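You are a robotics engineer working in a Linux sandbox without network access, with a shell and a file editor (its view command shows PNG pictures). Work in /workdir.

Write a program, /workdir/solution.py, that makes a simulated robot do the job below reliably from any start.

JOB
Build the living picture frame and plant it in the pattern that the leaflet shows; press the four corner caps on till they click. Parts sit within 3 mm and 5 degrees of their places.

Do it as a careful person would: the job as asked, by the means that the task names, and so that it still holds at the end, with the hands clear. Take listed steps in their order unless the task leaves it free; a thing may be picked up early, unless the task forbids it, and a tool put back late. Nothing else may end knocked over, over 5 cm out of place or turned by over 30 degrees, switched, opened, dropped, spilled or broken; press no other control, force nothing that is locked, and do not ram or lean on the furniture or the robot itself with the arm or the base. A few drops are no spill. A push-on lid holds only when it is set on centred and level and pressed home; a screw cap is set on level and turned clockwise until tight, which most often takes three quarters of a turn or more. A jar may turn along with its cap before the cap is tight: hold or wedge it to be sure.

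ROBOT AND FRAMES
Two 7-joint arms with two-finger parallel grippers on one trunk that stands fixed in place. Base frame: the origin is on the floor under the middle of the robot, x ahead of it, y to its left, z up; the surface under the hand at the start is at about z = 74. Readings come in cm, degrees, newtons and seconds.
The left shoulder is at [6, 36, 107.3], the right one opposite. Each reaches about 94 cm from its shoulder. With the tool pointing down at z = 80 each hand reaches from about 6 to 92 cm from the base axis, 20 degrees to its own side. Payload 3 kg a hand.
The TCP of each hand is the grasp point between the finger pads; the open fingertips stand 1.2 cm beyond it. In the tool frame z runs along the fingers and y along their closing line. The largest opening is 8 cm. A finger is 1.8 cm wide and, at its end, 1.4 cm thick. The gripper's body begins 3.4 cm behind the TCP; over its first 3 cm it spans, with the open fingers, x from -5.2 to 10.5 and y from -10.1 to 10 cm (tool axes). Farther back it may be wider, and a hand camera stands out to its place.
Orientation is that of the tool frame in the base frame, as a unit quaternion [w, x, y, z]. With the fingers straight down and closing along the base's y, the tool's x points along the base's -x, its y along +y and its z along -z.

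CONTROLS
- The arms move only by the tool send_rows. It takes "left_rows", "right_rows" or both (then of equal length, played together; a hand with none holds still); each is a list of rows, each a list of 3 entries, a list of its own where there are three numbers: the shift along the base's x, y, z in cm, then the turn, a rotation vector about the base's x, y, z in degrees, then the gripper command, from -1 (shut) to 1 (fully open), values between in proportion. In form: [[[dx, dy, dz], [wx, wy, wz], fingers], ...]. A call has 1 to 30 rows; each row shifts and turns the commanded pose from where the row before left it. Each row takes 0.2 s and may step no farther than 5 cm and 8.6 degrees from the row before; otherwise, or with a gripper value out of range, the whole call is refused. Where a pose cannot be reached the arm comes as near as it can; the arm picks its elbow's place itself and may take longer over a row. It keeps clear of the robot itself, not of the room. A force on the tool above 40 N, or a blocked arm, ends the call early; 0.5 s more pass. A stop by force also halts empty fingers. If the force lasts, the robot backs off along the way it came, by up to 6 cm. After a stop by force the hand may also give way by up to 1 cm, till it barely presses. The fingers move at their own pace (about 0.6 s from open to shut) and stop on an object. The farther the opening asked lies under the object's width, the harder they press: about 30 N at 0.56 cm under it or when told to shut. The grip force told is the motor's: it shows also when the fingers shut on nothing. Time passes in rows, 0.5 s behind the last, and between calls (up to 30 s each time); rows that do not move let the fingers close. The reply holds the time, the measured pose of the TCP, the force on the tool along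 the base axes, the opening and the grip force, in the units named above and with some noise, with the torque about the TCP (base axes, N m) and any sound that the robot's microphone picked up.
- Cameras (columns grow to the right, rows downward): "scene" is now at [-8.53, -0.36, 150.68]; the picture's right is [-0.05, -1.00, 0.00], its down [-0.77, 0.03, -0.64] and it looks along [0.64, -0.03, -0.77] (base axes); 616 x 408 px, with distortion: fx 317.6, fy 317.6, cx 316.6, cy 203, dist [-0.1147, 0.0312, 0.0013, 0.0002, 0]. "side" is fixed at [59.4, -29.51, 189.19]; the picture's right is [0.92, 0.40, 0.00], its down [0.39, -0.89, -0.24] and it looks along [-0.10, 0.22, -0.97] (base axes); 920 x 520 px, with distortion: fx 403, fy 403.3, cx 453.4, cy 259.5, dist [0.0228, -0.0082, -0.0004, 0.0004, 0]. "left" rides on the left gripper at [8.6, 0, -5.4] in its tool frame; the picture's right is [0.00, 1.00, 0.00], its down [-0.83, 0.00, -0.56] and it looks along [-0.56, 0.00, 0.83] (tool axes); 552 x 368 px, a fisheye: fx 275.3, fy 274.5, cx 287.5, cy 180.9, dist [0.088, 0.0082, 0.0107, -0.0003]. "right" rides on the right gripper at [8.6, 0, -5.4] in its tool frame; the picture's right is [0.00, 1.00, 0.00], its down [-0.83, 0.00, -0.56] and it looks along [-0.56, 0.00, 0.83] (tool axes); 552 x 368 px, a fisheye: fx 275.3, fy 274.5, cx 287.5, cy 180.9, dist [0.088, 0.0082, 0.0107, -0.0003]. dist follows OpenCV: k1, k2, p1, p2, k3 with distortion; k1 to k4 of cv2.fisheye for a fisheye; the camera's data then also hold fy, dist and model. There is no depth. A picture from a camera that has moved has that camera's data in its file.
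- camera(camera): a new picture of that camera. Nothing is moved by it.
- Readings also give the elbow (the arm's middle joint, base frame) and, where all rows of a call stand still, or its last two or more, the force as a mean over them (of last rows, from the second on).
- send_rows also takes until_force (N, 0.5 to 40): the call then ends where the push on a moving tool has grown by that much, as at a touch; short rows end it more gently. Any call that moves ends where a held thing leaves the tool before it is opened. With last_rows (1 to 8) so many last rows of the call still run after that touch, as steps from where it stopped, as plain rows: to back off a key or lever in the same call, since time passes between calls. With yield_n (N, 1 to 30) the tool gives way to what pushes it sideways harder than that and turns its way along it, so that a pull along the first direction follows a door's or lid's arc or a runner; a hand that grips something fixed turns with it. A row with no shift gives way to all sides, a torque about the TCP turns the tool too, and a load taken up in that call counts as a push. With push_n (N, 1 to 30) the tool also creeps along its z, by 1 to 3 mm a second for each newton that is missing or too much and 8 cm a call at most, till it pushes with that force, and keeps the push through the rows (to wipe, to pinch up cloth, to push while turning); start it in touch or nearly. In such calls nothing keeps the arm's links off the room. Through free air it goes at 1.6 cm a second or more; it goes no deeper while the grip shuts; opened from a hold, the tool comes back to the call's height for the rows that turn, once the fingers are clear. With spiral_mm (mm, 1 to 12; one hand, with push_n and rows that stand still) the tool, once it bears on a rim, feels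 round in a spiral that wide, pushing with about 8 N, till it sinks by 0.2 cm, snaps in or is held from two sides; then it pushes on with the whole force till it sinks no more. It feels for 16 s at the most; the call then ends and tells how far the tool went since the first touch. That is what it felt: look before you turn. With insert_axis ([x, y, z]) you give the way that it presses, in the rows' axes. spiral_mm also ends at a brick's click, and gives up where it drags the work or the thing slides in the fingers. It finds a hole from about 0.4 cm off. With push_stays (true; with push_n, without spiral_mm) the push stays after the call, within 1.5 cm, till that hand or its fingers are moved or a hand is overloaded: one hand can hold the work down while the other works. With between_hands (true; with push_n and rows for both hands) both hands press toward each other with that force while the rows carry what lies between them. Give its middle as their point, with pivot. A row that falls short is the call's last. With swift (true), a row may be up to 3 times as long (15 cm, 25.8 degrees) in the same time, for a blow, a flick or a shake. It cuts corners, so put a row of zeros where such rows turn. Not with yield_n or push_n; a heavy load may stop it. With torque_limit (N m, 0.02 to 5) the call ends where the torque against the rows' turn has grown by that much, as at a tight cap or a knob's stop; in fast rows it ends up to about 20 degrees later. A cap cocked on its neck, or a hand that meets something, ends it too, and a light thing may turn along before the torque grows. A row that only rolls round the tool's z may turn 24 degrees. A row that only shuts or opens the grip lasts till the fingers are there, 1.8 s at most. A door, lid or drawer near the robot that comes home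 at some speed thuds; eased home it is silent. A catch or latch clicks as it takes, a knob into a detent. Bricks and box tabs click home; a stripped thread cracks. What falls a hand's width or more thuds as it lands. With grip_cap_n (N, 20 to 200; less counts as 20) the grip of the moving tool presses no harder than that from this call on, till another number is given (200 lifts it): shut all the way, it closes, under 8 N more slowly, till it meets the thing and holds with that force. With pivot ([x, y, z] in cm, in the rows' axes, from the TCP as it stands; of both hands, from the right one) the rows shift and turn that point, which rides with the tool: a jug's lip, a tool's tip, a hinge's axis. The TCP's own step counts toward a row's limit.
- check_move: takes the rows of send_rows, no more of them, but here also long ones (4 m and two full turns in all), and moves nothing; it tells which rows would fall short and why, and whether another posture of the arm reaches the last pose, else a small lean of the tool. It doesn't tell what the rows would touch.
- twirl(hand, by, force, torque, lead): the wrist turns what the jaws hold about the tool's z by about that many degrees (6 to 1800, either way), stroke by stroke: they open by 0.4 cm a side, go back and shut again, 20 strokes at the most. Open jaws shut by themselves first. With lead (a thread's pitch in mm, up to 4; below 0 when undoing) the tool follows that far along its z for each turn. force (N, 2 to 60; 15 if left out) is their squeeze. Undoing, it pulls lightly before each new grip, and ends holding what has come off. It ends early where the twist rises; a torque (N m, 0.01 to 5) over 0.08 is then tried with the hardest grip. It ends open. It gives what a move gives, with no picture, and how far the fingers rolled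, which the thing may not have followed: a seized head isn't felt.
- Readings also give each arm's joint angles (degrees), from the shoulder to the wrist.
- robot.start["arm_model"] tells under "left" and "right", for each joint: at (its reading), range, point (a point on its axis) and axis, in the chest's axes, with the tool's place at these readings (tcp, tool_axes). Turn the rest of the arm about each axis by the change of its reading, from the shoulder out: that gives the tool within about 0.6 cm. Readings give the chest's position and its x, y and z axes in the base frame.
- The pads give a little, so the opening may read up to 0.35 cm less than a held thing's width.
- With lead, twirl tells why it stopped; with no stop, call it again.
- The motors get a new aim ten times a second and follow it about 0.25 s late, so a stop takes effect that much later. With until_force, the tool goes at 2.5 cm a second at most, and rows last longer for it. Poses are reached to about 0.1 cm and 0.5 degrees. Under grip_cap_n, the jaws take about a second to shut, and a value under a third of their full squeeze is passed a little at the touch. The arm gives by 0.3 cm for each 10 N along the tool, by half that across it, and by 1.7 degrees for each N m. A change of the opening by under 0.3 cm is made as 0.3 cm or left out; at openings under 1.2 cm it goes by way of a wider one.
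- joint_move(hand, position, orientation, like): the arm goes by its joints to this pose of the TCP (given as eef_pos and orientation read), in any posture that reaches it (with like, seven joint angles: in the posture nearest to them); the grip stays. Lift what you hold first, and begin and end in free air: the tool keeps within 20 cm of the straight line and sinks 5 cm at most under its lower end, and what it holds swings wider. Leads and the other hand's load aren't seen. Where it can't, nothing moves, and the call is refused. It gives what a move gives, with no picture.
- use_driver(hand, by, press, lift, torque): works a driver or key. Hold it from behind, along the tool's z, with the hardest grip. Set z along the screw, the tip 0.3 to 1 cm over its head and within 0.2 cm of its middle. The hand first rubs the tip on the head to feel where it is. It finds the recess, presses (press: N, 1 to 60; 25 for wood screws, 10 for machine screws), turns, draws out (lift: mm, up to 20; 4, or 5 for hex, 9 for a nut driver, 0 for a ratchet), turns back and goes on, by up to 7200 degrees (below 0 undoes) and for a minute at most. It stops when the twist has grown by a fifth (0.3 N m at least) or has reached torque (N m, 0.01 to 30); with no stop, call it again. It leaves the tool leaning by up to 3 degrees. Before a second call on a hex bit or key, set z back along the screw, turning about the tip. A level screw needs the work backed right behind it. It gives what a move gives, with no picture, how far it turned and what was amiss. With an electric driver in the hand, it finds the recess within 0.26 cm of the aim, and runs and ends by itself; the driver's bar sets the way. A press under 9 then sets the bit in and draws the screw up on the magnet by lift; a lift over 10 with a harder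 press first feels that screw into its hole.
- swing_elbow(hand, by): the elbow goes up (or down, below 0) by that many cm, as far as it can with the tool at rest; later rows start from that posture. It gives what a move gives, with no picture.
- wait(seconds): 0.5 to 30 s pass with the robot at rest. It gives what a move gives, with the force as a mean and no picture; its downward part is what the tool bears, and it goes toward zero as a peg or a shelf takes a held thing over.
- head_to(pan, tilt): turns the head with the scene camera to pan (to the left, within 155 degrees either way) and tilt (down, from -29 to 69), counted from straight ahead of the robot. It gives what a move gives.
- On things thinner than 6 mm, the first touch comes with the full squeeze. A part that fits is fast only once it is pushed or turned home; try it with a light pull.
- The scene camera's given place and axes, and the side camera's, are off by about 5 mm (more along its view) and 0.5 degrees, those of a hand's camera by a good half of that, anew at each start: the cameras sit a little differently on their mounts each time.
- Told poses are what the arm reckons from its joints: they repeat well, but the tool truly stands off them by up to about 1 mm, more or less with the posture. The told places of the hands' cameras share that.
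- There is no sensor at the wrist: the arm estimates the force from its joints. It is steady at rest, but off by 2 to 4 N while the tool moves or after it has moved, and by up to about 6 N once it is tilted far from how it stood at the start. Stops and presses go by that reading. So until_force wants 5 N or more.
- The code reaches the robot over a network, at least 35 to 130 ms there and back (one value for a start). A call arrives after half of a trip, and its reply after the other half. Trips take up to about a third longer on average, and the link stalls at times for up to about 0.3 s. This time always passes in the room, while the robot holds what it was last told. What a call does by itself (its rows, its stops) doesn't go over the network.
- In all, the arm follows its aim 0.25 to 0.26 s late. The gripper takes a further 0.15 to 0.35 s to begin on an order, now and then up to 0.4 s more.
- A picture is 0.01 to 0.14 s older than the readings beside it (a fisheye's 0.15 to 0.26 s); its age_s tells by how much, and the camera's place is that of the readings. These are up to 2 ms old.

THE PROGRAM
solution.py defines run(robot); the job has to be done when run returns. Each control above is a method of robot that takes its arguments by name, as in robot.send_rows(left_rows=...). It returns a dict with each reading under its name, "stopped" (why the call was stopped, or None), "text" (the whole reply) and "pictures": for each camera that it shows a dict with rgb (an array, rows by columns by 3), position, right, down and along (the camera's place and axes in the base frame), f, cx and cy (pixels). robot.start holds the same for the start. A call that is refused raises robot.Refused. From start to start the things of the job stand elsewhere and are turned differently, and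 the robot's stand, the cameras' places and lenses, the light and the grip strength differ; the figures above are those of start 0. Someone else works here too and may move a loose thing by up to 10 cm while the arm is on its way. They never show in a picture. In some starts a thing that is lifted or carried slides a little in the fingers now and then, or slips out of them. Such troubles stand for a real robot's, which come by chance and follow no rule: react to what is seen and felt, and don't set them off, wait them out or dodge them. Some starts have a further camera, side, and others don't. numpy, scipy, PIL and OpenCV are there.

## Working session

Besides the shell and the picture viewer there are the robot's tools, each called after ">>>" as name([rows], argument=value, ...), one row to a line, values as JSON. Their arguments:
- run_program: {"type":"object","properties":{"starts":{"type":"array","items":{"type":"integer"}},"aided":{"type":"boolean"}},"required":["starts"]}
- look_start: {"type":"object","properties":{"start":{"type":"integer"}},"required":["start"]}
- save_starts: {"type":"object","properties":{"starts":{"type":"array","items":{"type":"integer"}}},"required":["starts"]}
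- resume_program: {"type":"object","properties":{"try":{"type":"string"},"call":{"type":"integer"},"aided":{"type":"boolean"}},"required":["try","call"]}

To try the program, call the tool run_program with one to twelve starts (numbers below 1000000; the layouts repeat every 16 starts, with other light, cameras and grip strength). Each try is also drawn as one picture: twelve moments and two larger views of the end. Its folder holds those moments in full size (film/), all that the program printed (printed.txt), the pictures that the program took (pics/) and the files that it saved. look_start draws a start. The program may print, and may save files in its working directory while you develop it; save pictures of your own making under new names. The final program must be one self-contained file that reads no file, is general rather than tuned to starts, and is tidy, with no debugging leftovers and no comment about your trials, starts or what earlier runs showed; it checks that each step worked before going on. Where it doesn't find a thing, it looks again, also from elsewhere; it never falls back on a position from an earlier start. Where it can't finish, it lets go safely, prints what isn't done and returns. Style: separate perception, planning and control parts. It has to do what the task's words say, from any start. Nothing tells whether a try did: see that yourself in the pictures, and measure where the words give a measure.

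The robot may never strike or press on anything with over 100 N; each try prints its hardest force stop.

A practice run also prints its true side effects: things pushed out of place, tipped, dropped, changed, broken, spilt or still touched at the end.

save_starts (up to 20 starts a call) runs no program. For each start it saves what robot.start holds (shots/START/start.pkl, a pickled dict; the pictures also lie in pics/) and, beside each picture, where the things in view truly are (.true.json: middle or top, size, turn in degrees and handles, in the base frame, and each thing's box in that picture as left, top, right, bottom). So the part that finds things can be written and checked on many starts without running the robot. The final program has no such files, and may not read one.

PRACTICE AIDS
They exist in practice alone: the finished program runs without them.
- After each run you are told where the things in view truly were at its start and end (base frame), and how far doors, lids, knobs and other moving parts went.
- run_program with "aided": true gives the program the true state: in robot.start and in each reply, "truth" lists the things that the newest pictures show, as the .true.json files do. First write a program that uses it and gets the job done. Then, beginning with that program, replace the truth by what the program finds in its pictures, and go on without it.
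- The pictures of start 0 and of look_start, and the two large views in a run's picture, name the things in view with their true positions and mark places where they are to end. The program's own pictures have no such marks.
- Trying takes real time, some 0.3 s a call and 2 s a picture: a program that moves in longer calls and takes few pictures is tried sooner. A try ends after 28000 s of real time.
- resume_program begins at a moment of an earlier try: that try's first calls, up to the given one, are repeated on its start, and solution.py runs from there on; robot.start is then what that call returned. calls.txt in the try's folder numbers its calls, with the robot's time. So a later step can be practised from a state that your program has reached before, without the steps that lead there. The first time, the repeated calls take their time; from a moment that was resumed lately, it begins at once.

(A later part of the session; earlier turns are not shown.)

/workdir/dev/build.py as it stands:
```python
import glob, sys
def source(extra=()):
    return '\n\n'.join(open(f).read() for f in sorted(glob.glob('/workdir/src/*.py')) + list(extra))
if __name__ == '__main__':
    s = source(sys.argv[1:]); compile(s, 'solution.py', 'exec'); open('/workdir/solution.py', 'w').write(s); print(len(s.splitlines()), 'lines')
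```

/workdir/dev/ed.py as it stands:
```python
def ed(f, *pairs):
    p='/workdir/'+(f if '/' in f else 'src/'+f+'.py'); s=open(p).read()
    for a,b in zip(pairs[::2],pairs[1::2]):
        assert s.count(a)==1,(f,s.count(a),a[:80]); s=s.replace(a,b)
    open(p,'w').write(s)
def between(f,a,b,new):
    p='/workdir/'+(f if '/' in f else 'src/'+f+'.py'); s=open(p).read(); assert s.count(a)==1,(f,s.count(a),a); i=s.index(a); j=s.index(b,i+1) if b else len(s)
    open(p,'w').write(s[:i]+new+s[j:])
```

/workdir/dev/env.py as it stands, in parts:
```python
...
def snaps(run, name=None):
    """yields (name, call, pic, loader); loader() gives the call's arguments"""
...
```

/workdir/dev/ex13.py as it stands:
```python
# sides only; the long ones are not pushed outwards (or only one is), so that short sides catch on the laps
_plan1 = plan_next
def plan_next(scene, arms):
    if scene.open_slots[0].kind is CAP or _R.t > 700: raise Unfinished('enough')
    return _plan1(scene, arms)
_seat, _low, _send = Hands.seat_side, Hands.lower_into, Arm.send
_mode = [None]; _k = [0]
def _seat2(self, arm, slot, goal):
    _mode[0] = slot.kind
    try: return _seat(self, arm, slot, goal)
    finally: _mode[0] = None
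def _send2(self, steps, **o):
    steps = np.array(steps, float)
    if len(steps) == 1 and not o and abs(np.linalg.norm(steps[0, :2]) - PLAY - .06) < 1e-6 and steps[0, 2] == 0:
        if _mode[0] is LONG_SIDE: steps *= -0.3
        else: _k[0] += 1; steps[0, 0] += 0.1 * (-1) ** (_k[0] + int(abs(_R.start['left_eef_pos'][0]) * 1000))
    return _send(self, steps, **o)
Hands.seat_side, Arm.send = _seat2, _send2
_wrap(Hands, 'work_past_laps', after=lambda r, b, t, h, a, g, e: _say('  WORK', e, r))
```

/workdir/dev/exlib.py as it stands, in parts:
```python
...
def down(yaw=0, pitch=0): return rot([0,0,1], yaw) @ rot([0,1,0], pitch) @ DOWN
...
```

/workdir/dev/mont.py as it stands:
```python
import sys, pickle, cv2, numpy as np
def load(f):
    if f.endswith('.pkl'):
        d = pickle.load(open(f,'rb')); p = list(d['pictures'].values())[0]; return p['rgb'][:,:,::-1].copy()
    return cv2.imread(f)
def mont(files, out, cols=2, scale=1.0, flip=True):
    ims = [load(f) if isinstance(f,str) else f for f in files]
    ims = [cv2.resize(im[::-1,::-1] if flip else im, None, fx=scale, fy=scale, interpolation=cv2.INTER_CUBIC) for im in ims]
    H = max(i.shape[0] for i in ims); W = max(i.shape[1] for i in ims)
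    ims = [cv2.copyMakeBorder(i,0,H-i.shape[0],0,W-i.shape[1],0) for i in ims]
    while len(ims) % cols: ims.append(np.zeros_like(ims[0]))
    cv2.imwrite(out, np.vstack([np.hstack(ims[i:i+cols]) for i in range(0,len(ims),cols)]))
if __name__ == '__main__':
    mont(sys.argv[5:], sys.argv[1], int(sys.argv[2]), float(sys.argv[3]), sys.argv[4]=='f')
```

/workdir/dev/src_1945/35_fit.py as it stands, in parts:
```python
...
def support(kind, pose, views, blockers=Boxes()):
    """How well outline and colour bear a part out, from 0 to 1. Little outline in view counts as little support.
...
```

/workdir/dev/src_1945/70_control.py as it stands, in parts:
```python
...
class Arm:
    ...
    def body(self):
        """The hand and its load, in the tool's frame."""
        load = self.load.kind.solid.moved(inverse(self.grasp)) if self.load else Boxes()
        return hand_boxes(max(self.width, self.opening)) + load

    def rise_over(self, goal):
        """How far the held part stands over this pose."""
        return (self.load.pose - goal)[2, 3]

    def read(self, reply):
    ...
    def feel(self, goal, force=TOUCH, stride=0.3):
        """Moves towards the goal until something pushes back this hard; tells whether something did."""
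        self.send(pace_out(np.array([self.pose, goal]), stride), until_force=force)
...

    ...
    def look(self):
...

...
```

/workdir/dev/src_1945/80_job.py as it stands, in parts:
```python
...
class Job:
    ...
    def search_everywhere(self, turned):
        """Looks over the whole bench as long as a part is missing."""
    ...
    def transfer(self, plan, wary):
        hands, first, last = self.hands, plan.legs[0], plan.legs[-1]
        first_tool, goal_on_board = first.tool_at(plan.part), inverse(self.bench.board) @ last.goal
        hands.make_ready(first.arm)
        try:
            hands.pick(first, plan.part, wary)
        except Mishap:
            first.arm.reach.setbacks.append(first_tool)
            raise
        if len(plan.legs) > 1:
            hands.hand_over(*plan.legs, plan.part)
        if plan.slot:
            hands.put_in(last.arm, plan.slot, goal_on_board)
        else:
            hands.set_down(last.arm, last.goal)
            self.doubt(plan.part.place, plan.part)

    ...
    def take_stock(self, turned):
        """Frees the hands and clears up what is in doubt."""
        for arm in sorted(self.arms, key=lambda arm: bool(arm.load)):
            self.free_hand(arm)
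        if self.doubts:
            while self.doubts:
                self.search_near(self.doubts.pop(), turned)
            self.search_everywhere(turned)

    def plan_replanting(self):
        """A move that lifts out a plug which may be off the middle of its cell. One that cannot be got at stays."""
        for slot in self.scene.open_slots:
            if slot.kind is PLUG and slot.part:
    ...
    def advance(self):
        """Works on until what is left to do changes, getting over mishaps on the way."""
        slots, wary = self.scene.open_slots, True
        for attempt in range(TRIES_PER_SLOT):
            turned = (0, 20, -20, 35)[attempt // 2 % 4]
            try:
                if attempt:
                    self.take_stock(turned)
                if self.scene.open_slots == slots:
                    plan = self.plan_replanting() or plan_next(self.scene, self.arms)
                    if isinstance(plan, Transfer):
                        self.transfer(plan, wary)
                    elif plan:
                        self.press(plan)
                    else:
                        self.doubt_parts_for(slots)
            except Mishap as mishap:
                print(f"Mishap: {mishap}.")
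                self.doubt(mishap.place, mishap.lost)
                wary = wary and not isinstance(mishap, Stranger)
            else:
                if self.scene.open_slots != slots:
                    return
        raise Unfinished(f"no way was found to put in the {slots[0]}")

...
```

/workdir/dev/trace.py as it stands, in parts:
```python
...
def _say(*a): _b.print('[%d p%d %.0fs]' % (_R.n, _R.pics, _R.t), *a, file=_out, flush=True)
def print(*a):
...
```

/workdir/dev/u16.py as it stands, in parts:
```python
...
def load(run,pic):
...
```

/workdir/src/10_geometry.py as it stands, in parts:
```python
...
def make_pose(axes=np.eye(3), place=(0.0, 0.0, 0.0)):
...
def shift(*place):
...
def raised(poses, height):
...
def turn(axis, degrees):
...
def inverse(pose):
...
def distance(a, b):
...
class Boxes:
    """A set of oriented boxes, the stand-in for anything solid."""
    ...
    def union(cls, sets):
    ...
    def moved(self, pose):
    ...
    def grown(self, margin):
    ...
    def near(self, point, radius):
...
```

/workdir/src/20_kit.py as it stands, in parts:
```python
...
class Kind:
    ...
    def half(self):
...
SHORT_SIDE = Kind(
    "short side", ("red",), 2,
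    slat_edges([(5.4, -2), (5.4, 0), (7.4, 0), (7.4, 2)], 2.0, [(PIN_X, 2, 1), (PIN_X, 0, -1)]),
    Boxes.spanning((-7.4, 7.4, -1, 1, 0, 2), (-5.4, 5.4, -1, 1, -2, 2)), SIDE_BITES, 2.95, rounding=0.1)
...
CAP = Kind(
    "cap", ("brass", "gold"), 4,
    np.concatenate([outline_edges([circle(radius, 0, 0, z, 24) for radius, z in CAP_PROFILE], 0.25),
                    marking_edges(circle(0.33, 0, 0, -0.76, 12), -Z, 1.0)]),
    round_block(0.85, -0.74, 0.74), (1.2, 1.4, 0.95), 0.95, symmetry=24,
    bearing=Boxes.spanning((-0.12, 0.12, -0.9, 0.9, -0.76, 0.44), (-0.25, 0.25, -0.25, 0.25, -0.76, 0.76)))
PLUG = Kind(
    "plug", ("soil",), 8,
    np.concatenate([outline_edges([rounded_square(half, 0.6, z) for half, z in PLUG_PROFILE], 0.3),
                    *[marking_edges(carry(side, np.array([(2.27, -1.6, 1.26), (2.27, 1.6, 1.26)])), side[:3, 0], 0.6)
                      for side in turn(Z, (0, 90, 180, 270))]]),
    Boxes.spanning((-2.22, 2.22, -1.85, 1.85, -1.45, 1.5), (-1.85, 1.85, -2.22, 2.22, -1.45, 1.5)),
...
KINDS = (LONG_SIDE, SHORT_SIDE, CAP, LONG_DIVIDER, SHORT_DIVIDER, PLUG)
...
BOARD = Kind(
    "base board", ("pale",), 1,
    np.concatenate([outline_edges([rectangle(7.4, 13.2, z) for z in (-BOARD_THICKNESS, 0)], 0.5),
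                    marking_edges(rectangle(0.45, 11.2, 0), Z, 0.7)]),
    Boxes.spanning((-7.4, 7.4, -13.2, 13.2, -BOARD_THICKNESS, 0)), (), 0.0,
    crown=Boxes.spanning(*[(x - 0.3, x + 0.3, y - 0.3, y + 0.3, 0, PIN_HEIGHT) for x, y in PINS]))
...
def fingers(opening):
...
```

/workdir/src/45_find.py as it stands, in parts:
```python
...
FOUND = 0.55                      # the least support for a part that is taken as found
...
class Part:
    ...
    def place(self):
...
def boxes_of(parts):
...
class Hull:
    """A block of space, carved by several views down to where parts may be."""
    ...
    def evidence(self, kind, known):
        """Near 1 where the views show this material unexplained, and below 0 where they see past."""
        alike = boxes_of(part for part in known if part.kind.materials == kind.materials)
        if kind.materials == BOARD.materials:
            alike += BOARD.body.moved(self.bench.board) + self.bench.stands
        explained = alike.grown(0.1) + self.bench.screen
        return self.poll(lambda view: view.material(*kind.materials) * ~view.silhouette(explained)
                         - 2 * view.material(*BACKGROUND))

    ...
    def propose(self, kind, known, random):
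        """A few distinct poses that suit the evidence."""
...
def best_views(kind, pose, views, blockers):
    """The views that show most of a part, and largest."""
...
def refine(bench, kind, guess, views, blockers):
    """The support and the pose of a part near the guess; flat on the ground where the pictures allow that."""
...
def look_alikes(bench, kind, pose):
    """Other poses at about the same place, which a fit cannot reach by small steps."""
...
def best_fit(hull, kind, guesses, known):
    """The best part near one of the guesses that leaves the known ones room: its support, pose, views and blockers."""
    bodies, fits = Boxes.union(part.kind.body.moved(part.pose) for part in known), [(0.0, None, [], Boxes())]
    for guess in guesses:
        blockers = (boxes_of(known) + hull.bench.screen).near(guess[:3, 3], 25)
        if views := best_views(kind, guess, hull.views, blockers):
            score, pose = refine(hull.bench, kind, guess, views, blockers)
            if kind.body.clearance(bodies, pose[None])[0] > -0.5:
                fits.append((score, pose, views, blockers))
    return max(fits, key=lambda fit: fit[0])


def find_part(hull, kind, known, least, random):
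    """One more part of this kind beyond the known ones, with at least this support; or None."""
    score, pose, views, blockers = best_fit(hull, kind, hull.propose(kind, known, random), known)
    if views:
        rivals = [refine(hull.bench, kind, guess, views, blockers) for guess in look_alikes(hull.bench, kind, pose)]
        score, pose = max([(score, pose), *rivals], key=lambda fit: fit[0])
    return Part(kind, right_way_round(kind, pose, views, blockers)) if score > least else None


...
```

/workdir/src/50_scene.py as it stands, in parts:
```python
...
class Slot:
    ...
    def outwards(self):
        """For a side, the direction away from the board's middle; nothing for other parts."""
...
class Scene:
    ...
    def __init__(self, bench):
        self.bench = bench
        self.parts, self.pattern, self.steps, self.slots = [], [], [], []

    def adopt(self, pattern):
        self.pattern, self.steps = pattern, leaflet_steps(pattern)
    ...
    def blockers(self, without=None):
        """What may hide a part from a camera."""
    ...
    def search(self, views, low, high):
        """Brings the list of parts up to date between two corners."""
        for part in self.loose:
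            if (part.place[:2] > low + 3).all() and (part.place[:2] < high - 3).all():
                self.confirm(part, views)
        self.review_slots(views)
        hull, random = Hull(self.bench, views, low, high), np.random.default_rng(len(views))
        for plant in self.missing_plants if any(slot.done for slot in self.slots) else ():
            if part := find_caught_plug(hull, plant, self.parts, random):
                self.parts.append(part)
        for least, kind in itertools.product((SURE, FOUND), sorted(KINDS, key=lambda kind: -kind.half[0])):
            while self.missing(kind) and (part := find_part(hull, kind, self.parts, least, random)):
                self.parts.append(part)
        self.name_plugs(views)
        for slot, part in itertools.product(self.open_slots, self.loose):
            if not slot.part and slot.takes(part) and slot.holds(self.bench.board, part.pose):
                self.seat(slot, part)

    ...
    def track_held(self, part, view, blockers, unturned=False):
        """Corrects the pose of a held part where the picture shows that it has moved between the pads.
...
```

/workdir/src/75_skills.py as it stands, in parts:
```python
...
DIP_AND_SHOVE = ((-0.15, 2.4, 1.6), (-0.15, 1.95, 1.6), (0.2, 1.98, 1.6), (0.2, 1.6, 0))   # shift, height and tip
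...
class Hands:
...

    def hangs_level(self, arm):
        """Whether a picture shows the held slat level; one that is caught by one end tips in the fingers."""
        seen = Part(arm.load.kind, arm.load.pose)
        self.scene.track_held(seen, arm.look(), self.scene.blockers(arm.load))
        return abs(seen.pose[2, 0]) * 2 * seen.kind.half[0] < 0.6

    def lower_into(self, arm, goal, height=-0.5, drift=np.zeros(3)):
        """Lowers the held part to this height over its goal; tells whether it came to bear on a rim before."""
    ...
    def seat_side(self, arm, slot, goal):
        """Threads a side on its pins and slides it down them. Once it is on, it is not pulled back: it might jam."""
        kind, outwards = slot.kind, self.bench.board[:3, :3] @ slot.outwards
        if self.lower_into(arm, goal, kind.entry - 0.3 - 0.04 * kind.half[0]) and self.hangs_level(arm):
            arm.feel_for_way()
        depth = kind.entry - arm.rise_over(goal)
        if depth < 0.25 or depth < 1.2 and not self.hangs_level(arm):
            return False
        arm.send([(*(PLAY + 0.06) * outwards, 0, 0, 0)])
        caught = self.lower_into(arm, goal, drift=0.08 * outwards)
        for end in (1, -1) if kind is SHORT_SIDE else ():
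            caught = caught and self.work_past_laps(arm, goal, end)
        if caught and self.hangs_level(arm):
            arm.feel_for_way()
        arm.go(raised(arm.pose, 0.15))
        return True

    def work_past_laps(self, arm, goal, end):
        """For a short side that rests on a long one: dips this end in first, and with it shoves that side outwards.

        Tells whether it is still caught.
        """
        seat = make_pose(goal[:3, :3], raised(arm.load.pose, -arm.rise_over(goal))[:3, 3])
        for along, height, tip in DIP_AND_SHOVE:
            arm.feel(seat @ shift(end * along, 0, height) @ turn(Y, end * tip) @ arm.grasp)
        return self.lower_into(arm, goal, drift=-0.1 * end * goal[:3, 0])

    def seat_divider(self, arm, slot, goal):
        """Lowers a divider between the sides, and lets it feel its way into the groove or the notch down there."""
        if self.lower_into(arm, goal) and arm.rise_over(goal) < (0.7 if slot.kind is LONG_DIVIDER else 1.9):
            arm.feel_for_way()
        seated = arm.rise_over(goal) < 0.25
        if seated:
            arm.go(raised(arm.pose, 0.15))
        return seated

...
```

```bash
cd /workdir/dev; cat > w4.py <<'E'
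"""phantoms: one more part of a kind than there is"""
from env import *
import sys
kinds=[k for k in KINDS if k.name in sys.argv[1].split(',')]
for run in sys.argv[2:]:
    S=list(snaps(run,'search'))
    for n,c,p,ld in S[1:2]+S[2:][:3]:
        sc,views,low,high=ld()
        if len(sc.parts)<12 : continue
        sc.search(views,low,high)
        if any(map(sc.missing,KINDS)): continue
        hull=Hull(sc.bench,views,low,high); out=[]
        for k in kinds:
            part=find_part(hull,k,sc.parts,FOUND,np.random.default_rng(1))
            if part:
                bl=sc.blockers().near(part.place,25); near=min(sc.parts,key=lambda q:distance(q.pose,part.pose))
                out.append((k.name,part.place.round(1).tolist(),round(float(support(k,part.pose,best_views(k,part.pose,views,bl),bl)),2),near.plant,near.kind.name,round(float(distance(near.pose,part.pose)),1)))
        print(run,p,len(views),out,flush=True)
E
(timeout 560 python3 w4.py cap 044_start189 044_start190 044_start191 044_start195 042_start173 042_start175 > /tmp/w4a.txt &  timeout 560 python3 w4.py cap 044_start300 044_start302 044_start313 044_start318 042_start176 042_start178 > /tmp/w4b.txt; wait); cat /tmp/w4a.txt /tmp/w4b.txt
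```

```text
044_start189 21 10 [('cap', [71.9, 27.4, 80.0], 0.73, 'gold', 'plug', 3.7)]
044_start189 46 4 []
044_start189 79 4 [('cap', [55.5, -4.1, 77.0], 0.6, '', 'short divider', 3.8)]
044_start189 93 4 []
044_start190 21 10 [('cap', [49.9, 46.7, 80.2], 0.65, 'gold', 'plug', 4.0)]
044_start190 49 4 []
044_start190 61 4 []
044_start190 67 4 []
044_start191 21 10 [('cap', [80.7, 13.5, 79.9], 0.5, 'gold', 'plug', 3.6)]
044_start191 89 4 [('cap', [74.3, -12.4, 81.5], 0.69, 'gold', 'plug', 4.0)]
044_start191 103 4 [('cap', [74.1, -11.9, 81.1], 0.66, 'gold', 'plug', 3.7)]
044_start191 121 4 [('cap', [73.9, -11.8, 81.0], 0.63, 'gold', 'plug', 3.7)]
044_start195 21 10 [('cap', [46.6, 31.3, 80.0], 0.7, 'gold', 'plug', 3.6)]
044_start195 48 4 []
044_start195 78 4 []
044_start195 88 3 [('cap', [61.8, 31.3, 80.2], 0.71, 'gold', 'plug', 3.8)]
042_start173 21 10 [('cap', [71.7, 27.1, 80.3], 0.68, 'gold', 'plug', 4.1)]
042_start173 107 3 []
042_start175 21 10 []
042_start175 89 4 [('cap', [74.3, -12.4, 81.0], 0.63, 'gold', 'plug', 3.5)]
042_start175 112 4 []
044_start300 21 10 []
044_start300 26 4 [('cap', [76.8, 13.0, 80.2], 0.66, 'gold', 'plug', 3.9)]
044_start302 21 10 []
044_start302 50 4 []
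044_start302 54 4 []
044_start302 58 4 []
044_start313 21 10 []
044_start313 36 4 []
044_start313 41 4 []
044_start313 61 4 []
044_start318 21 10 []
044_start318 58 4 []
044_start318 64 4 [('cap', [60.5, -12.0, 75.6], 0.61, '', 'short side', 7.2)]
044_start318 70 4 []
042_start176 21 10 [('cap', [46.7, 26.3, 80.1], 0.78, 'gold', 'plug', 3.6)]
042_start178 21 10 [('cap', [57.8, 46.3, 80.5], 0.61, 'gold', 'plug', 4.2)]
042_start178 93 4 [('cap', [64.1, 2.0, 80.9], 0.62, 'gold', 'plug', 3.5)]
```

```bash
cd /workdir/dev; cat > e2.py <<'E'
from ed import *
ed('45_find','''            alike += BOARD.body.moved(self.bench.board) + self.bench.stands
''','''            alike += BOARD.body.moved(self.bench.board) + self.bench.stands
        if kind is CAP:     # golden leaves have the colour of brass
            alike += boxes_of(part for part in known if part.kind is PLUG).grown(0.2)
''','''    bodies, fits = Boxes.union(part.kind.body.moved(part.pose) for part in known), [(0.0, None, [], Boxes())]
''','''    bodies = boxes_of(known) if kind is CAP else Boxes.union(part.kind.body.moved(part.pose) for part in known)
    fits = [(0.0, None, [], Boxes())]
''','''def find_part(hull, kind, known, least, random):
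    """One more part of this kind beyond the known ones, with at least this support; or None."""
    score, pose, views, blockers = best_fit(hull, kind, hull.propose(kind, known, random), known)
    if views:
        rivals = [refine(hull.bench, kind, guess, views, blockers) for guess in look_alikes(hull.bench, kind, pose)]
        score, pose = max([(score, pose), *rivals], key=lambda fit: fit[0])
''','''def find_part(hull, kind, known, least, random, letdowns):
    """One more part of this kind beyond the known ones, with at least this support; or None.

    It takes more support at a place where the hand has reached for a part in vain.
    """
    score, pose, views, blockers = best_fit(hull, kind, hull.propose(kind, known, random), known)
    if views:
        rivals = [refine(hull.bench, kind, guess, views, blockers) for guess in look_alikes(hull.bench, kind, pose)]
        score, pose = max([(score, pose), *rivals], key=lambda fit: fit[0])
        least = min(least + 0.07 * sum(distance(pose, other) < 2 for other in letdowns), 0.75)
''')
ed('50_scene','''        self.parts, self.pattern, self.steps, self.slots = [], [], [], []
''','''        self.parts, self.pattern, self.steps, self.slots = [], [], [], []
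        self.letdowns = []      # poses at which a part was thought to lie, and could not be taken
''','find_part(hull, kind, self.parts, least, random))','find_part(hull, kind, self.parts, least, random, self.letdowns))')
ed('80_job','''        except Mishap:
            first.arm.reach.setbacks.append(first_tool)
            raise
''','''        except Mishap as mishap:
            first.arm.reach.setbacks.append(first_tool)
            self.scene.letdowns += [plan.part.pose] * (mishap.place is not None)
            raise
''','''            self.search_everywhere(turned)

    def plan_replanting''','''            self.search_everywhere(turned)
        if any(map(self.scene.missing, KINDS)):
            self.scene.letdowns.clear()

    def plan_replanting''')
E
python3 e2.py; sed -i 's/np.random.default_rng(1))/np.random.default_rng(1),[])/; s/^        if len(sc.parts)<12 : continue/        sc.letdowns=[]\n        if len(sc.parts)<12 : continue/' w4.py; sed -n 70,90p env.py
(timeout 560 python3 w4.py cap 044_start189 044_start190 044_start191 044_start195 042_start173 042_start175 > /tmp/w4a.txt &  timeout 560 python3 w4.py cap 044_start300 044_start302 044_start313 044_start318 042_start176 042_start178 > /tmp/w4b.txt; wait); cat /tmp/w4a.txt /tmp/w4b.txt | grep -v '\[\]$'
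```

```text
            if p[0]=='kind': return {k.name:k for k in KINDS+(BOARD,)}[p[1]]
            e=Eye(); e.correction=np.array(p[3]); e.mat_colour=np.array(p[4]); x=fs[p[1]-1]
            d=json.load(open(x[:-3]+'json')); d['rgb']=cv2.imread(x)[:,:,::-1]; v=View(d,e,*p[2]); v.pic=p[1]; v.file=x; return v
    while True:
        try: n,c,p,b=pickle.load(f)
        except EOFError: return
        if name is None or n==name: yield n,c,p,(lambda b=b: U(io.BytesIO(b)).load())
044_start189 79 4 [('cap', [55.5, -4.0, 77.0], 0.6, '', 'short divider', 3.8)]
044_start318 64 4 [('cap', [60.5, -12.0, 75.6], 0.61, '', 'short side', 7.2)]
```

```bash
cd /workdir/dev; K="long side,short side,long divider,short divider,plug"
(timeout 570 python3 w4.py "$K" 044_start189 044_start190 044_start191 044_start195  > /tmp/w4a.txt &  timeout 570 python3 w4.py "$K" 044_start300 044_start302 044_start313 044_start318 > /tmp/w4b.txt; wait); cat /tmp/w4a.txt /tmp/w4b.txt | cut -c1-250
```

```text
044_start189 21 10 []
044_start189 46 4 []
044_start189 79 4 []
044_start189 93 4 []
044_start190 21 10 []
044_start190 49 4 []
044_start190 61 4 []
044_start190 67 4 []
044_start191 21 10 []
044_start191 89 4 []
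044_start191 103 4 []
044_start191 121 4 []
044_start195 21 10 []
044_start195 48 4 []
044_start195 78 4 []
044_start195 88 3 []
044_start300 21 10 []
044_start300 26 4 []
044_start302 21 10 []
044_start302 50 4 []
044_start302 54 4 []
044_start302 58 4 []
044_start313 21 10 []
044_start313 36 4 []
044_start313 41 4 []
044_start313 61 4 []
044_start318 21 10 []
044_start318 58 4 []
044_start318 64 4 []
044_start318 70 4 []
```

```bash
cd /workdir/dev; cat > e3.py <<'E'
from ed import *
ed('75_skills','''    def hangs_level(self, arm):
        """Whether a picture shows the held slat level; one that is caught by one end tips in the fingers."""
        seen = Part(arm.load.kind, arm.load.pose)
        self.scene.track_held(seen, arm.look(), self.scene.blockers(arm.load))
        return abs(seen.pose[2, 0]) * 2 * seen.kind.half[0] < 0.6
''','''    def load_as_seen(self, arm):
        view, seen = arm.look(), Part(arm.load.kind, arm.load.pose)
        self.scene.track_held(seen, view, self.scene.blockers(arm.load))
        return seen

    def hangs_level(self, arm):
        """Whether a picture shows the held slat level; one that is caught by one end tips in the fingers."""
        return abs(self.load_as_seen(arm).pose[2, 0]) * 2 * arm.load.kind.half[0] < 0.6
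''','''        for end in (1, -1) if kind is SHORT_SIDE else ():
            caught = caught and self.work_past_laps(arm, goal, end)
        if caught and self.hangs_level(arm):
''','''        if caught and kind is SHORT_SIDE:
            caught = not self.work_past_laps(arm, goal)
        if caught and self.hangs_level(arm):
''')
between('75_skills','    def work_past_laps(','    def seat_divider(','''    def work_past_laps(self, arm, goal):
        """For a short side that rests on a long one: dips the end that is caught, and shoves that side outwards with it.

        If neither end stands higher, they are tried in turn. Tells whether the side has gone down.
        """
        end = -1
        for _ in range(3):
            seen = self.load_as_seen(arm)
            if seen.tilt < 10 and distance(seen.pose, arm.load.pose) < 1:
                arm.load.pose, arm.grasp = seen.pose, inverse(seen.pose) @ arm.pose
            end = np.sign(seen.pose[2, 0]) if abs(seen.pose[2, 0]) > 0.03 else -end
            seat = make_pose(goal[:3, :3], raised(arm.load.pose, -arm.rise_over(goal))[:3, 3])
            for along, height, tip in DIP_AND_SHOVE:
                arm.feel(seat @ shift(end * along, 0, height) @ turn(Y, end * tip) @ arm.grasp)
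            if not self.lower_into(arm, goal, drift=-0.1 * end * goal[:3, 0]):
                return True
        return False

''')
s=open('/workdir/dev/ex13.py').read()
s=s.replace("""after=lambda r, b, t, h, a, g, e: _say('  WORK', e, r))""","""after=lambda r, b, t, h, a, g: _say('  WORK went in:', r))""")
s=s.replace("steps[0, 0] += 0.1 *","steps[0, 0] += 0.16 *")
open('/workdir/dev/ex13.py','w').write(s)
E
python3 e3.py; cd ..; python3 dev/build.py dev/trace.py dev/ex13.py; python3 dev/lint.py x; awk 'length>120{print FILENAME": "FNR}' src/*.py
```

```text
2799 lines
unknown attrs set()
unused set()
unused local seat_cap {'slot'}
121 """For a short side that rests on a long one: dips the end that is cau
src/75_skills.py: 268
```

```bash
cd /workdir/dev; python3 - <<'E'
from ed import *
ed('75_skills','dips the end that is caught, and shoves that side outwards with it.','dips the caught end in, and with it shoves that side outwards.')
E
cd ..; python3 dev/build.py dev/trace.py dev/ex13.py; python3 dev/lint.py x
```

```text
2799 lines
unknown attrs set()
unused set()
unused local seat_cap {'slot'}
```

>>> run_program(starts=[302,174,177,182,307,334], aided=true)

```text
start 302: the program ran to its end; ended at 408 s after 252 calls; force stops 0; side effects: none; picture: runs/045_start302/film.png
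truly, at the start (base frame, cm): long frame side middle [65.0, -19.0, 76.9], turned 0.0 degrees; short frame side middle [65.4, -47.8, 75.0], turned -171.0 degrees; long frame side middle [65.0, -24.5, 76.9], turned 0.0 degrees; short frame side middle [68.2, -34.5, 76.9], turned -90.0 degrees; long divider middle [51.5, 0.5, 76.8], turned -90.0 degrees; short divider middle [54.5, -31.0, 76.6], turned 0.0 degrees; short divider middle [54.5, -35.5, 76.6], turned 0.0 degrees; short divider middle [54.5, -40.0, 76.6], turned 0.0 degrees; purple echeveria plug middle [67.6, 27.5, 77.8], turned 139.0 degrees; blue echeveria plug middle [75.8, 29.7, 77.8], turned -154.0 degrees; golden sedum plug middle [73.9, 19.4, 77.9], turned 120.0 degrees; houseleek plug middle [73.5, 40.5, 77.8], turned 166.0 degrees; houseleek plug middle [85.0, 27.1, 77.8], turned 126.0 degrees; golden sedum plug middle [49.9, 46.9, 77.6], turned -117.0 degrees; blue echeveria plug middle [83.6, 35.3, 77.8], turned 28.0 degrees; purple echeveria plug middle [80.9, 46.5, 77.6], turned 137.0 degrees
truly, at the end (base frame, cm): long frame side middle [60.7, 0.4, 78.1], turned 90.0 degrees; short frame side middle [67.2, -11.8, 78.1], turned -180.0 degrees; long frame side middle [73.5, 0.5, 78.1], turned 90.0 degrees; short frame side middle [67.1, 12.7, 78.1], turned -180.0 degrees; long divider middle [51.5, 0.5, 76.8], turned -90.0 degrees; short divider middle [54.5, -31.0, 76.6], turned 0.0 degrees; short divider middle [54.5, -35.5, 76.6], turned 0.0 degrees; short divider middle [54.5, -40.0, 76.6], turned 0.0 degrees; purple echeveria plug middle [67.6, 27.5, 77.8], turned 139.0 degrees; blue echeveria plug middle [75.8, 29.7, 77.8], turned -154.0 degrees; golden sedum plug middle [73.9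, 19.4, 77.9], turned 120.0 degrees; houseleek plug middle [73.5, 40.5, 77.8], turned 166.0 degrees; houseleek plug middle [85.0, 27.1, 77.8], turned 126.0 degrees; golden sedum plug middle [49.9, 46.9, 77.6], turned -117.0 degrees; blue echeveria plug middle [83.6, 35.3, 77.8], turned 28.0 degrees; purple echeveria plug middle [80.9, 46.5, 77.6], turned 137.0 degrees
Stopped, because enough. Not in place: cap at x 6.4, y 12.2 of the board; cap at x 6.4, y -12.2 of the board;

start 174: the program ran to its end; ended at 404 s after 246 calls; force stops 0; side effects: none; picture: runs/045_start174/film.png
truly, at the start (base frame, cm): long frame side middle [65.0, -19.0, 76.9], turned 0.0 degrees; short frame side middle [65.4, -47.8, 75.0], turned -171.0 degrees; long frame side middle [65.0, -24.5, 76.9], turned 0.0 degrees; short frame side middle [68.2, -34.5, 76.9], turned -90.0 degrees; long divider middle [51.5, 0.5, 76.8], turned -90.0 degrees; short divider middle [54.5, -31.0, 76.6], turned 0.0 degrees; short divider middle [54.5, -35.5, 76.6], turned 0.0 degrees; short divider middle [54.5, -40.0, 76.6], turned 0.0 degrees; purple echeveria plug middle [67.6, 27.5, 77.8], turned 139.0 degrees; blue echeveria plug middle [75.8, 29.7, 77.8], turned -154.0 degrees; golden sedum plug middle [73.9, 19.4, 77.9], turned 120.0 degrees; houseleek plug middle [73.5, 40.5, 77.8], turned 166.0 degrees; houseleek plug middle [85.0, 27.1, 77.8], turned 126.0 degrees; golden sedum plug middle [49.9, 46.9, 77.6], turned -117.0 degrees; blue echeveria plug middle [83.6, 35.3, 77.8], turned 28.0 degrees; purple echeveria plug middle [80.9, 46.5, 77.6], turned 137.0 degrees
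truly, at the end (base frame, cm): long frame side middle [60.8, 0.5, 78.1], turned 90.0 degrees; short frame side middle [67.2, -11.7, 78.1], turned -180.0 degrees; long frame side middle [73.7, 0.6, 78.1], turned 90.0 degrees; short frame side middle [67.3, 12.8, 78.1], turned -180.0 degrees; long divider middle [51.5, 0.5, 76.8], turned -90.0 degrees; short divider middle [54.5, -31.0, 76.6], turned 0.0 degrees; short divider middle [54.5, -35.5, 76.6], turned 0.0 degrees; short divider middle [54.5, -40.0, 76.6], turned 0.0 degrees; purple echeveria plug middle [67.6, 27.5, 77.8], turned 139.0 degrees; blue echeveria plug middle [75.8, 29.7, 77.8], turned -154.0 degrees; golden sedum plug middle [73.9, 19.4, 77.9], turned 120.0 degrees; houseleek plug middle [73.5, 40.5, 77.8], turned 166.0 degrees; houseleek plug middle [85.0, 27.1, 77.8], turned 126.0 degrees; golden sedum plug middle [49.9, 46.9, 77.6], turned -117.0 degrees; blue echeveria plug middle [83.6, 35.3, 77.8], turned 28.0 degrees; purple echeveria plug middle [80.9, 46.5, 77.6], turned 137.0 degrees
Stopped, because enough. Not in place: cap at x 6.4, y 12.2 of the board; cap at x 6.4, y -12.2 of the board;

start 177: the program ran to its end; ended at 416 s after 257 calls; force stops 0; side effects: none; picture: runs/045_start177/film.png
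truly, at the start (base frame, cm): long frame side middle [54.0, -12.5, 76.9], turned 175.0 degrees; short frame side middle [61.5, -25.0, 76.9], turned 0.0 degrees; long frame side middle [55.0, -19.5, 76.9], turned 0.0 degrees; short frame side middle [74.0, -28.7, 76.9], turned 97.0 degrees; long divider middle [41.5, 5.5, 76.8], turned -90.0 degrees; short divider middle [44.5, -26.0, 76.6], turned 0.0 degrees; short divider middle [44.5, -30.5, 76.6], turned 0.0 degrees; short divider middle [44.5, -35.0, 76.6], turned 0.0 degrees; purple echeveria plug middle [51.4, 48.2, 77.8], turned -35.0 degrees; blue echeveria plug middle [39.0, 45.7, 77.8], turned 27.0 degrees; golden sedum plug middle [61.1, 37.4, 77.9], turned 141.0 degrees; houseleek plug middle [46.5, 27.4, 77.8], turned -90.0 degrees; houseleek plug middle [75.0, 36.7, 77.8], turned 94.0 degrees; golden sedum plug middle [67.3, 28.5, 77.9], turned 45.0 degrees; blue echeveria plug middle [72.5, 49.6, 77.8], turned -8.0 degrees; purple echeveria plug middle [59.5, 23.9, 77.8], turned 14.0 degrees
truly, at the end (base frame, cm): long frame side middle [50.5, 5.4, 78.1], turned -90.0 degrees; short frame side middle [57.0, 17.7, 78.1], turned 0.0 degrees; long frame side middle [63.4, 5.5, 78.1], turned 90.0 degrees; short frame side middle [57.0, -6.8, 78.1], turned -180.0 degrees; long divider middle [41.5, 5.5, 76.8], turned -90.0 degrees; short divider middle [44.5, -26.0, 76.6], turned 0.0 degrees; short divider middle [44.5, -30.5, 76.6], turned 0.0 degrees; short divider middle [44.5, -35.0, 76.6], turned 0.0 degrees; purple echeveria plug middle [51.4, 48.2, 77.8], turned -35.0 degrees; blue echeveria plug middle [39.0, 45.7, 77.8], turned 27.0 degrees; golden sedum plug middle [61.1, 37.4, 77.9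], turned 141.0 degrees; houseleek plug middle [46.5, 27.4, 77.8], turned -90.0 degrees; houseleek plug middle [75.0, 36.7, 77.8], turned 94.0 degrees; golden sedum plug middle [67.3, 28.5, 77.9], turned 45.0 degrees; blue echeveria plug middle [72.5, 49.6, 77.8], turned -8.0 degrees; purple echeveria plug middle [59.5, 23.9, 77.8], turned 14.0 degrees
Stopped, because enough. Not in place: cap at x 6.4, y 12.2 of the board; cap at x 6.4, y -12.2 of the board;

start 182: the program ran to its end; ended at 345 s after 220 calls; force stops 0; side effects: none; picture: runs/045_start182/film.png
truly, at the start (base frame, cm): long frame side middle [65.0, -14.0, 76.9], turned 0.0 degrees; short frame side middle [71.5, -25.0, 76.9], turned 0.0 degrees; long frame side middle [65.0, -19.5, 76.9], turned 0.0 degrees; short frame side middle [85.8, -25.4, 76.9], turned 103.0 degrees; long divider middle [51.5, 5.5, 76.8], turned -90.0 degrees; short divider middle [54.5, -26.0, 76.6], turned 0.0 degrees; short divider middle [54.5, -30.5, 76.6], turned 0.0 degrees; short divider middle [54.5, -35.0, 76.6], turned 0.0 degrees; purple echeveria plug middle [74.3, 23.5, 77.8], turned -117.0 degrees; blue echeveria plug middle [50.7, 49.4, 77.8], turned -30.0 degrees; golden sedum plug middle [73.0, 33.9, 77.9], turned -126.0 degrees; houseleek plug middle [56.5, 27.4, 77.8], turned -90.0 degrees; houseleek plug middle [63.7, 47.2, 77.8], turned -172.0 degrees; golden sedum plug middle [83.1, 44.3, 77.9], turned -18.0 degrees; blue echeveria plug middle [84.3, 31.7, 77.8], turned 42.0 degrees; purple echeveria plug middle [72.5, 44.7, 77.8], turned 93.0 degrees
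truly, at the end (base frame, cm): long frame side middle [60.6, 5.5, 78.1], turned 90.0 degrees; short frame side middle [67.2, 17.7, 78.1], turned 0.0 degrees; long frame side middle [73.5, 5.5, 78.1], turned 90.0 degrees; short frame side middle [67.0, -6.7, 78.1], turned 0.0 degrees; long divider middle [51.5, 5.5, 76.8], turned -90.0 degrees; short divider middle [54.5, -26.0, 76.6], turned 0.0 degrees; short divider middle [54.5, -30.5, 76.6], turned 0.0 degrees; short divider middle [54.5, -35.0, 76.6], turned 0.0 degrees; purple echeveria plug middle [74.3, 23.5, 77.8], turned -117.0 degrees; blue echeveria plug middle [50.7, 49.4, 77.8], turned -30.0 degrees; golden sedum plug middle [73.0, 33.9, 77.9], turned -126.0 degrees; houseleek plug middle [56.5, 27.4, 77.8], turned -90.0 degrees; houseleek plug middle [63.7, 47.2, 77.8], turned -172.0 degrees; golden sedum plug middle [83.1, 44.3, 77.9], turned -18.0 degrees; blue echeveria plug middle [84.3, 31.7, 77.8], turned 42.0 degrees; purple echeveria plug middle [72.5, 44.7, 77.8], turned 93.0 degrees
Stopped, because enough. Not in place: cap at x 6.4, y 12.2 of the board; cap at x 6.4, y -12.2 of the board;

start 307: the program ran to its end; ended at 372 s after 231 calls; force stops 0; side effects: none; picture: runs/045_start307/film.png
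truly, at the start (base frame, cm): long frame side middle [53.7, -17.2, 76.9], turned 6.0 degrees; short frame side middle [64.4, -32.0, 76.9], turned 171.0 degrees; long frame side middle [55.0, -24.5, 76.9], turned 0.0 degrees; short frame side middle [76.5, -47.4, 75.0], turned -178.0 degrees; long divider middle [41.5, 0.5, 76.8], turned -90.0 degrees; short divider middle [44.5, -31.0, 76.6], turned 0.0 degrees; short divider middle [44.5, -35.5, 76.6], turned 0.0 degrees; short divider middle [44.5, -40.0, 76.6], turned 0.0 degrees; purple echeveria plug middle [68.6, 43.0, 77.8], turned 173.0 degrees; blue echeveria plug middle [48.9, 42.6, 77.8], turned -99.0 degrees; golden sedum plug middle [62.1, 30.7, 77.9], turned 57.0 degrees; houseleek plug middle [39.5, 41.8, 77.8], turned 44.0 degrees; houseleek plug middle [72.8, 30.7, 77.8], turned 152.0 degrees; golden sedum plug middle [46.5, 31.2, 77.9], turned -90.0 degrees; blue echeveria plug middle [65.9, 19.2, 77.8], turned -156.0 degrees; purple echeveria plug middle [58.7, 47.8, 77.4], turned -109.0 degrees
truly, at the end (base frame, cm): long frame side middle [50.7, 0.5, 78.1], turned 90.0 degrees; short frame side middle [57.2, 12.7, 78.1], turned 180.0 degrees; long frame side middle [63.6, 0.5, 78.1], turned 90.0 degrees; short frame side middle [57.2, -11.8, 78.1], turned 0.0 degrees; long divider middle [41.5, 0.5, 76.8], turned -90.0 degrees; short divider middle [44.5, -31.0, 76.6], turned 0.0 degrees; short divider middle [44.5, -35.5, 76.6], turned 0.0 degrees; short divider middle [44.5, -40.0, 76.6], turned 0.0 degrees; purple echeveria plug middle [68.6, 43.0, 77.8], turned 173.0 degrees; blue echeveria plug middle [48.9, 42.6, 77.8], turned -99.0 degrees; golden sedum plug middle [62.1,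 30.7, 77.9], turned 57.0 degrees; houseleek plug middle [39.5, 41.8, 77.8], turned 44.0 degrees; houseleek plug middle [72.8, 30.7, 77.8], turned 152.0 degrees; golden sedum plug middle [46.5, 31.2, 77.9], turned -90.0 degrees; blue echeveria plug middle [65.9, 19.2, 77.8], turned -156.0 degrees; purple echeveria plug middle [58.7, 47.8, 77.4], turned -109.0 degrees
Stopped, because enough. Not in place: cap at x 6.4, y 12.2 of the board; cap at x 6.4, y -12.2 of the board;

start 334: the program ran to its end; ended at 388 s after 231 calls; force stops 0; side effects: none; picture: runs/045_start334/film.png
truly, at the start (base frame, cm): long frame side middle [65.0, -19.0, 76.9], turned 0.0 degrees; short frame side middle [65.4, -47.8, 75.0], turned -171.0 degrees; long frame side middle [65.0, -24.5, 76.9], turned 0.0 degrees; short frame side middle [68.2, -34.5, 76.9], turned -90.0 degrees; long divider middle [51.5, 0.5, 76.8], turned -90.0 degrees; short divider middle [54.5, -31.0, 76.6], turned 0.0 degrees; short divider middle [54.5, -35.5, 76.6], turned 0.0 degrees; short divider middle [54.5, -40.0, 76.6], turned 0.0 degrees; purple echeveria plug middle [67.6, 27.5, 77.8], turned 139.0 degrees; blue echeveria plug middle [75.8, 29.7, 77.8], turned -154.0 degrees; golden sedum plug middle [73.9, 19.4, 77.9], turned 120.0 degrees; houseleek plug middle [73.5, 40.5, 77.8], turned 166.0 degrees; houseleek plug middle [85.0, 27.1, 77.8], turned 126.0 degrees; golden sedum plug middle [49.9, 46.9, 77.6], turned -117.0 degrees; blue echeveria plug middle [83.6, 35.3, 77.8], turned 28.0 degrees; purple echeveria plug middle [80.9, 46.5, 77.6], turned 137.0 degrees
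truly, at the end (base frame, cm): long frame side middle [60.6, 0.4, 78.1], turned 90.0 degrees; short frame side middle [67.0, -11.9, 78.1], turned 180.0 degrees; long frame side middle [73.4, 0.4, 78.1], turned 90.0 degrees; short frame side middle [67.1, 12.7, 78.1], turned 180.0 degrees; long divider middle [51.5, 0.5, 76.8], turned -90.0 degrees; short divider middle [54.5, -31.0, 76.6], turned 0.0 degrees; short divider middle [54.5, -35.5, 76.6], turned 0.0 degrees; short divider middle [54.5, -40.0, 76.6], turned 0.0 degrees; purple echeveria plug middle [67.6, 27.5, 77.8], turned 139.0 degrees; blue echeveria plug middle [75.8, 29.7, 77.8], turned -154.0 degrees; golden sedum plug middle [73.9, 19.4, 77.9], turned 120.0 degrees; houseleek plug middle [73.5, 40.5, 77.8], turned 166.0 degrees; houseleek plug middle [85.0, 27.1, 77.8], turned 126.0 degrees; golden sedum plug middle [49.9, 46.9, 77.6], turned -117.0 degrees; blue echeveria plug middle [83.6, 35.3, 77.8], turned 28.0 degrees; purple echeveria plug middle [80.9, 46.5, 77.6], turned 137.0 degrees
Stopped, because enough. Not in place: cap at x 6.4, y 12.2 of the board; cap at x 6.4, y -12.2 of the board;
```

```bash
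cd /workdir; for r in runs/045_*; do echo $r; grep -E 'WORK|spiral|Mishap|rise|held' $r/trace.txt | awk '/WORK/{for(i=5;i>=1;i--)print a[(NR-i)%6]; print} {a[NR%6]=$0}' | cut -c1-110; done
```

```text
runs/045_start174
runs/045_start177
runs/045_start182
[199 p39 320s]   rise 2.37 [-0.01  0.02] F [-0.7  0.5  2.5]
[201 p40 321s]   held [-0.01  0.   -0.01  0.01 -0.27 -0.06] sup 0.97
[203 p40 324s]   rise 1.93 [ 0.   -0.02] F [-0.9  2.5  2.7]
[205 p41 325s]   held [ 0.    0.   -0.    0.02 -0.42  0.05] sup 0.97
[210 p41 333s]   rise 0.01 [-0.13 -0.01] F [-0.9 -0.4  1.9]
[210 p41 333s]   WORK went in: True
runs/045_start302
runs/045_start307
runs/045_start334
```

```bash
cd /workdir; python3 dev/build.py dev/trace.py; python3 dev/lint.py x; rm -rf dev/src_2110; cp -r src dev/src_2110; df -h /workdir | tail -1
```

```text
2778 lines
unknown attrs set()
unused set()
unused local seat_cap {'slot'}
/dev/vda        252G  9.9G   72G  13% /
```

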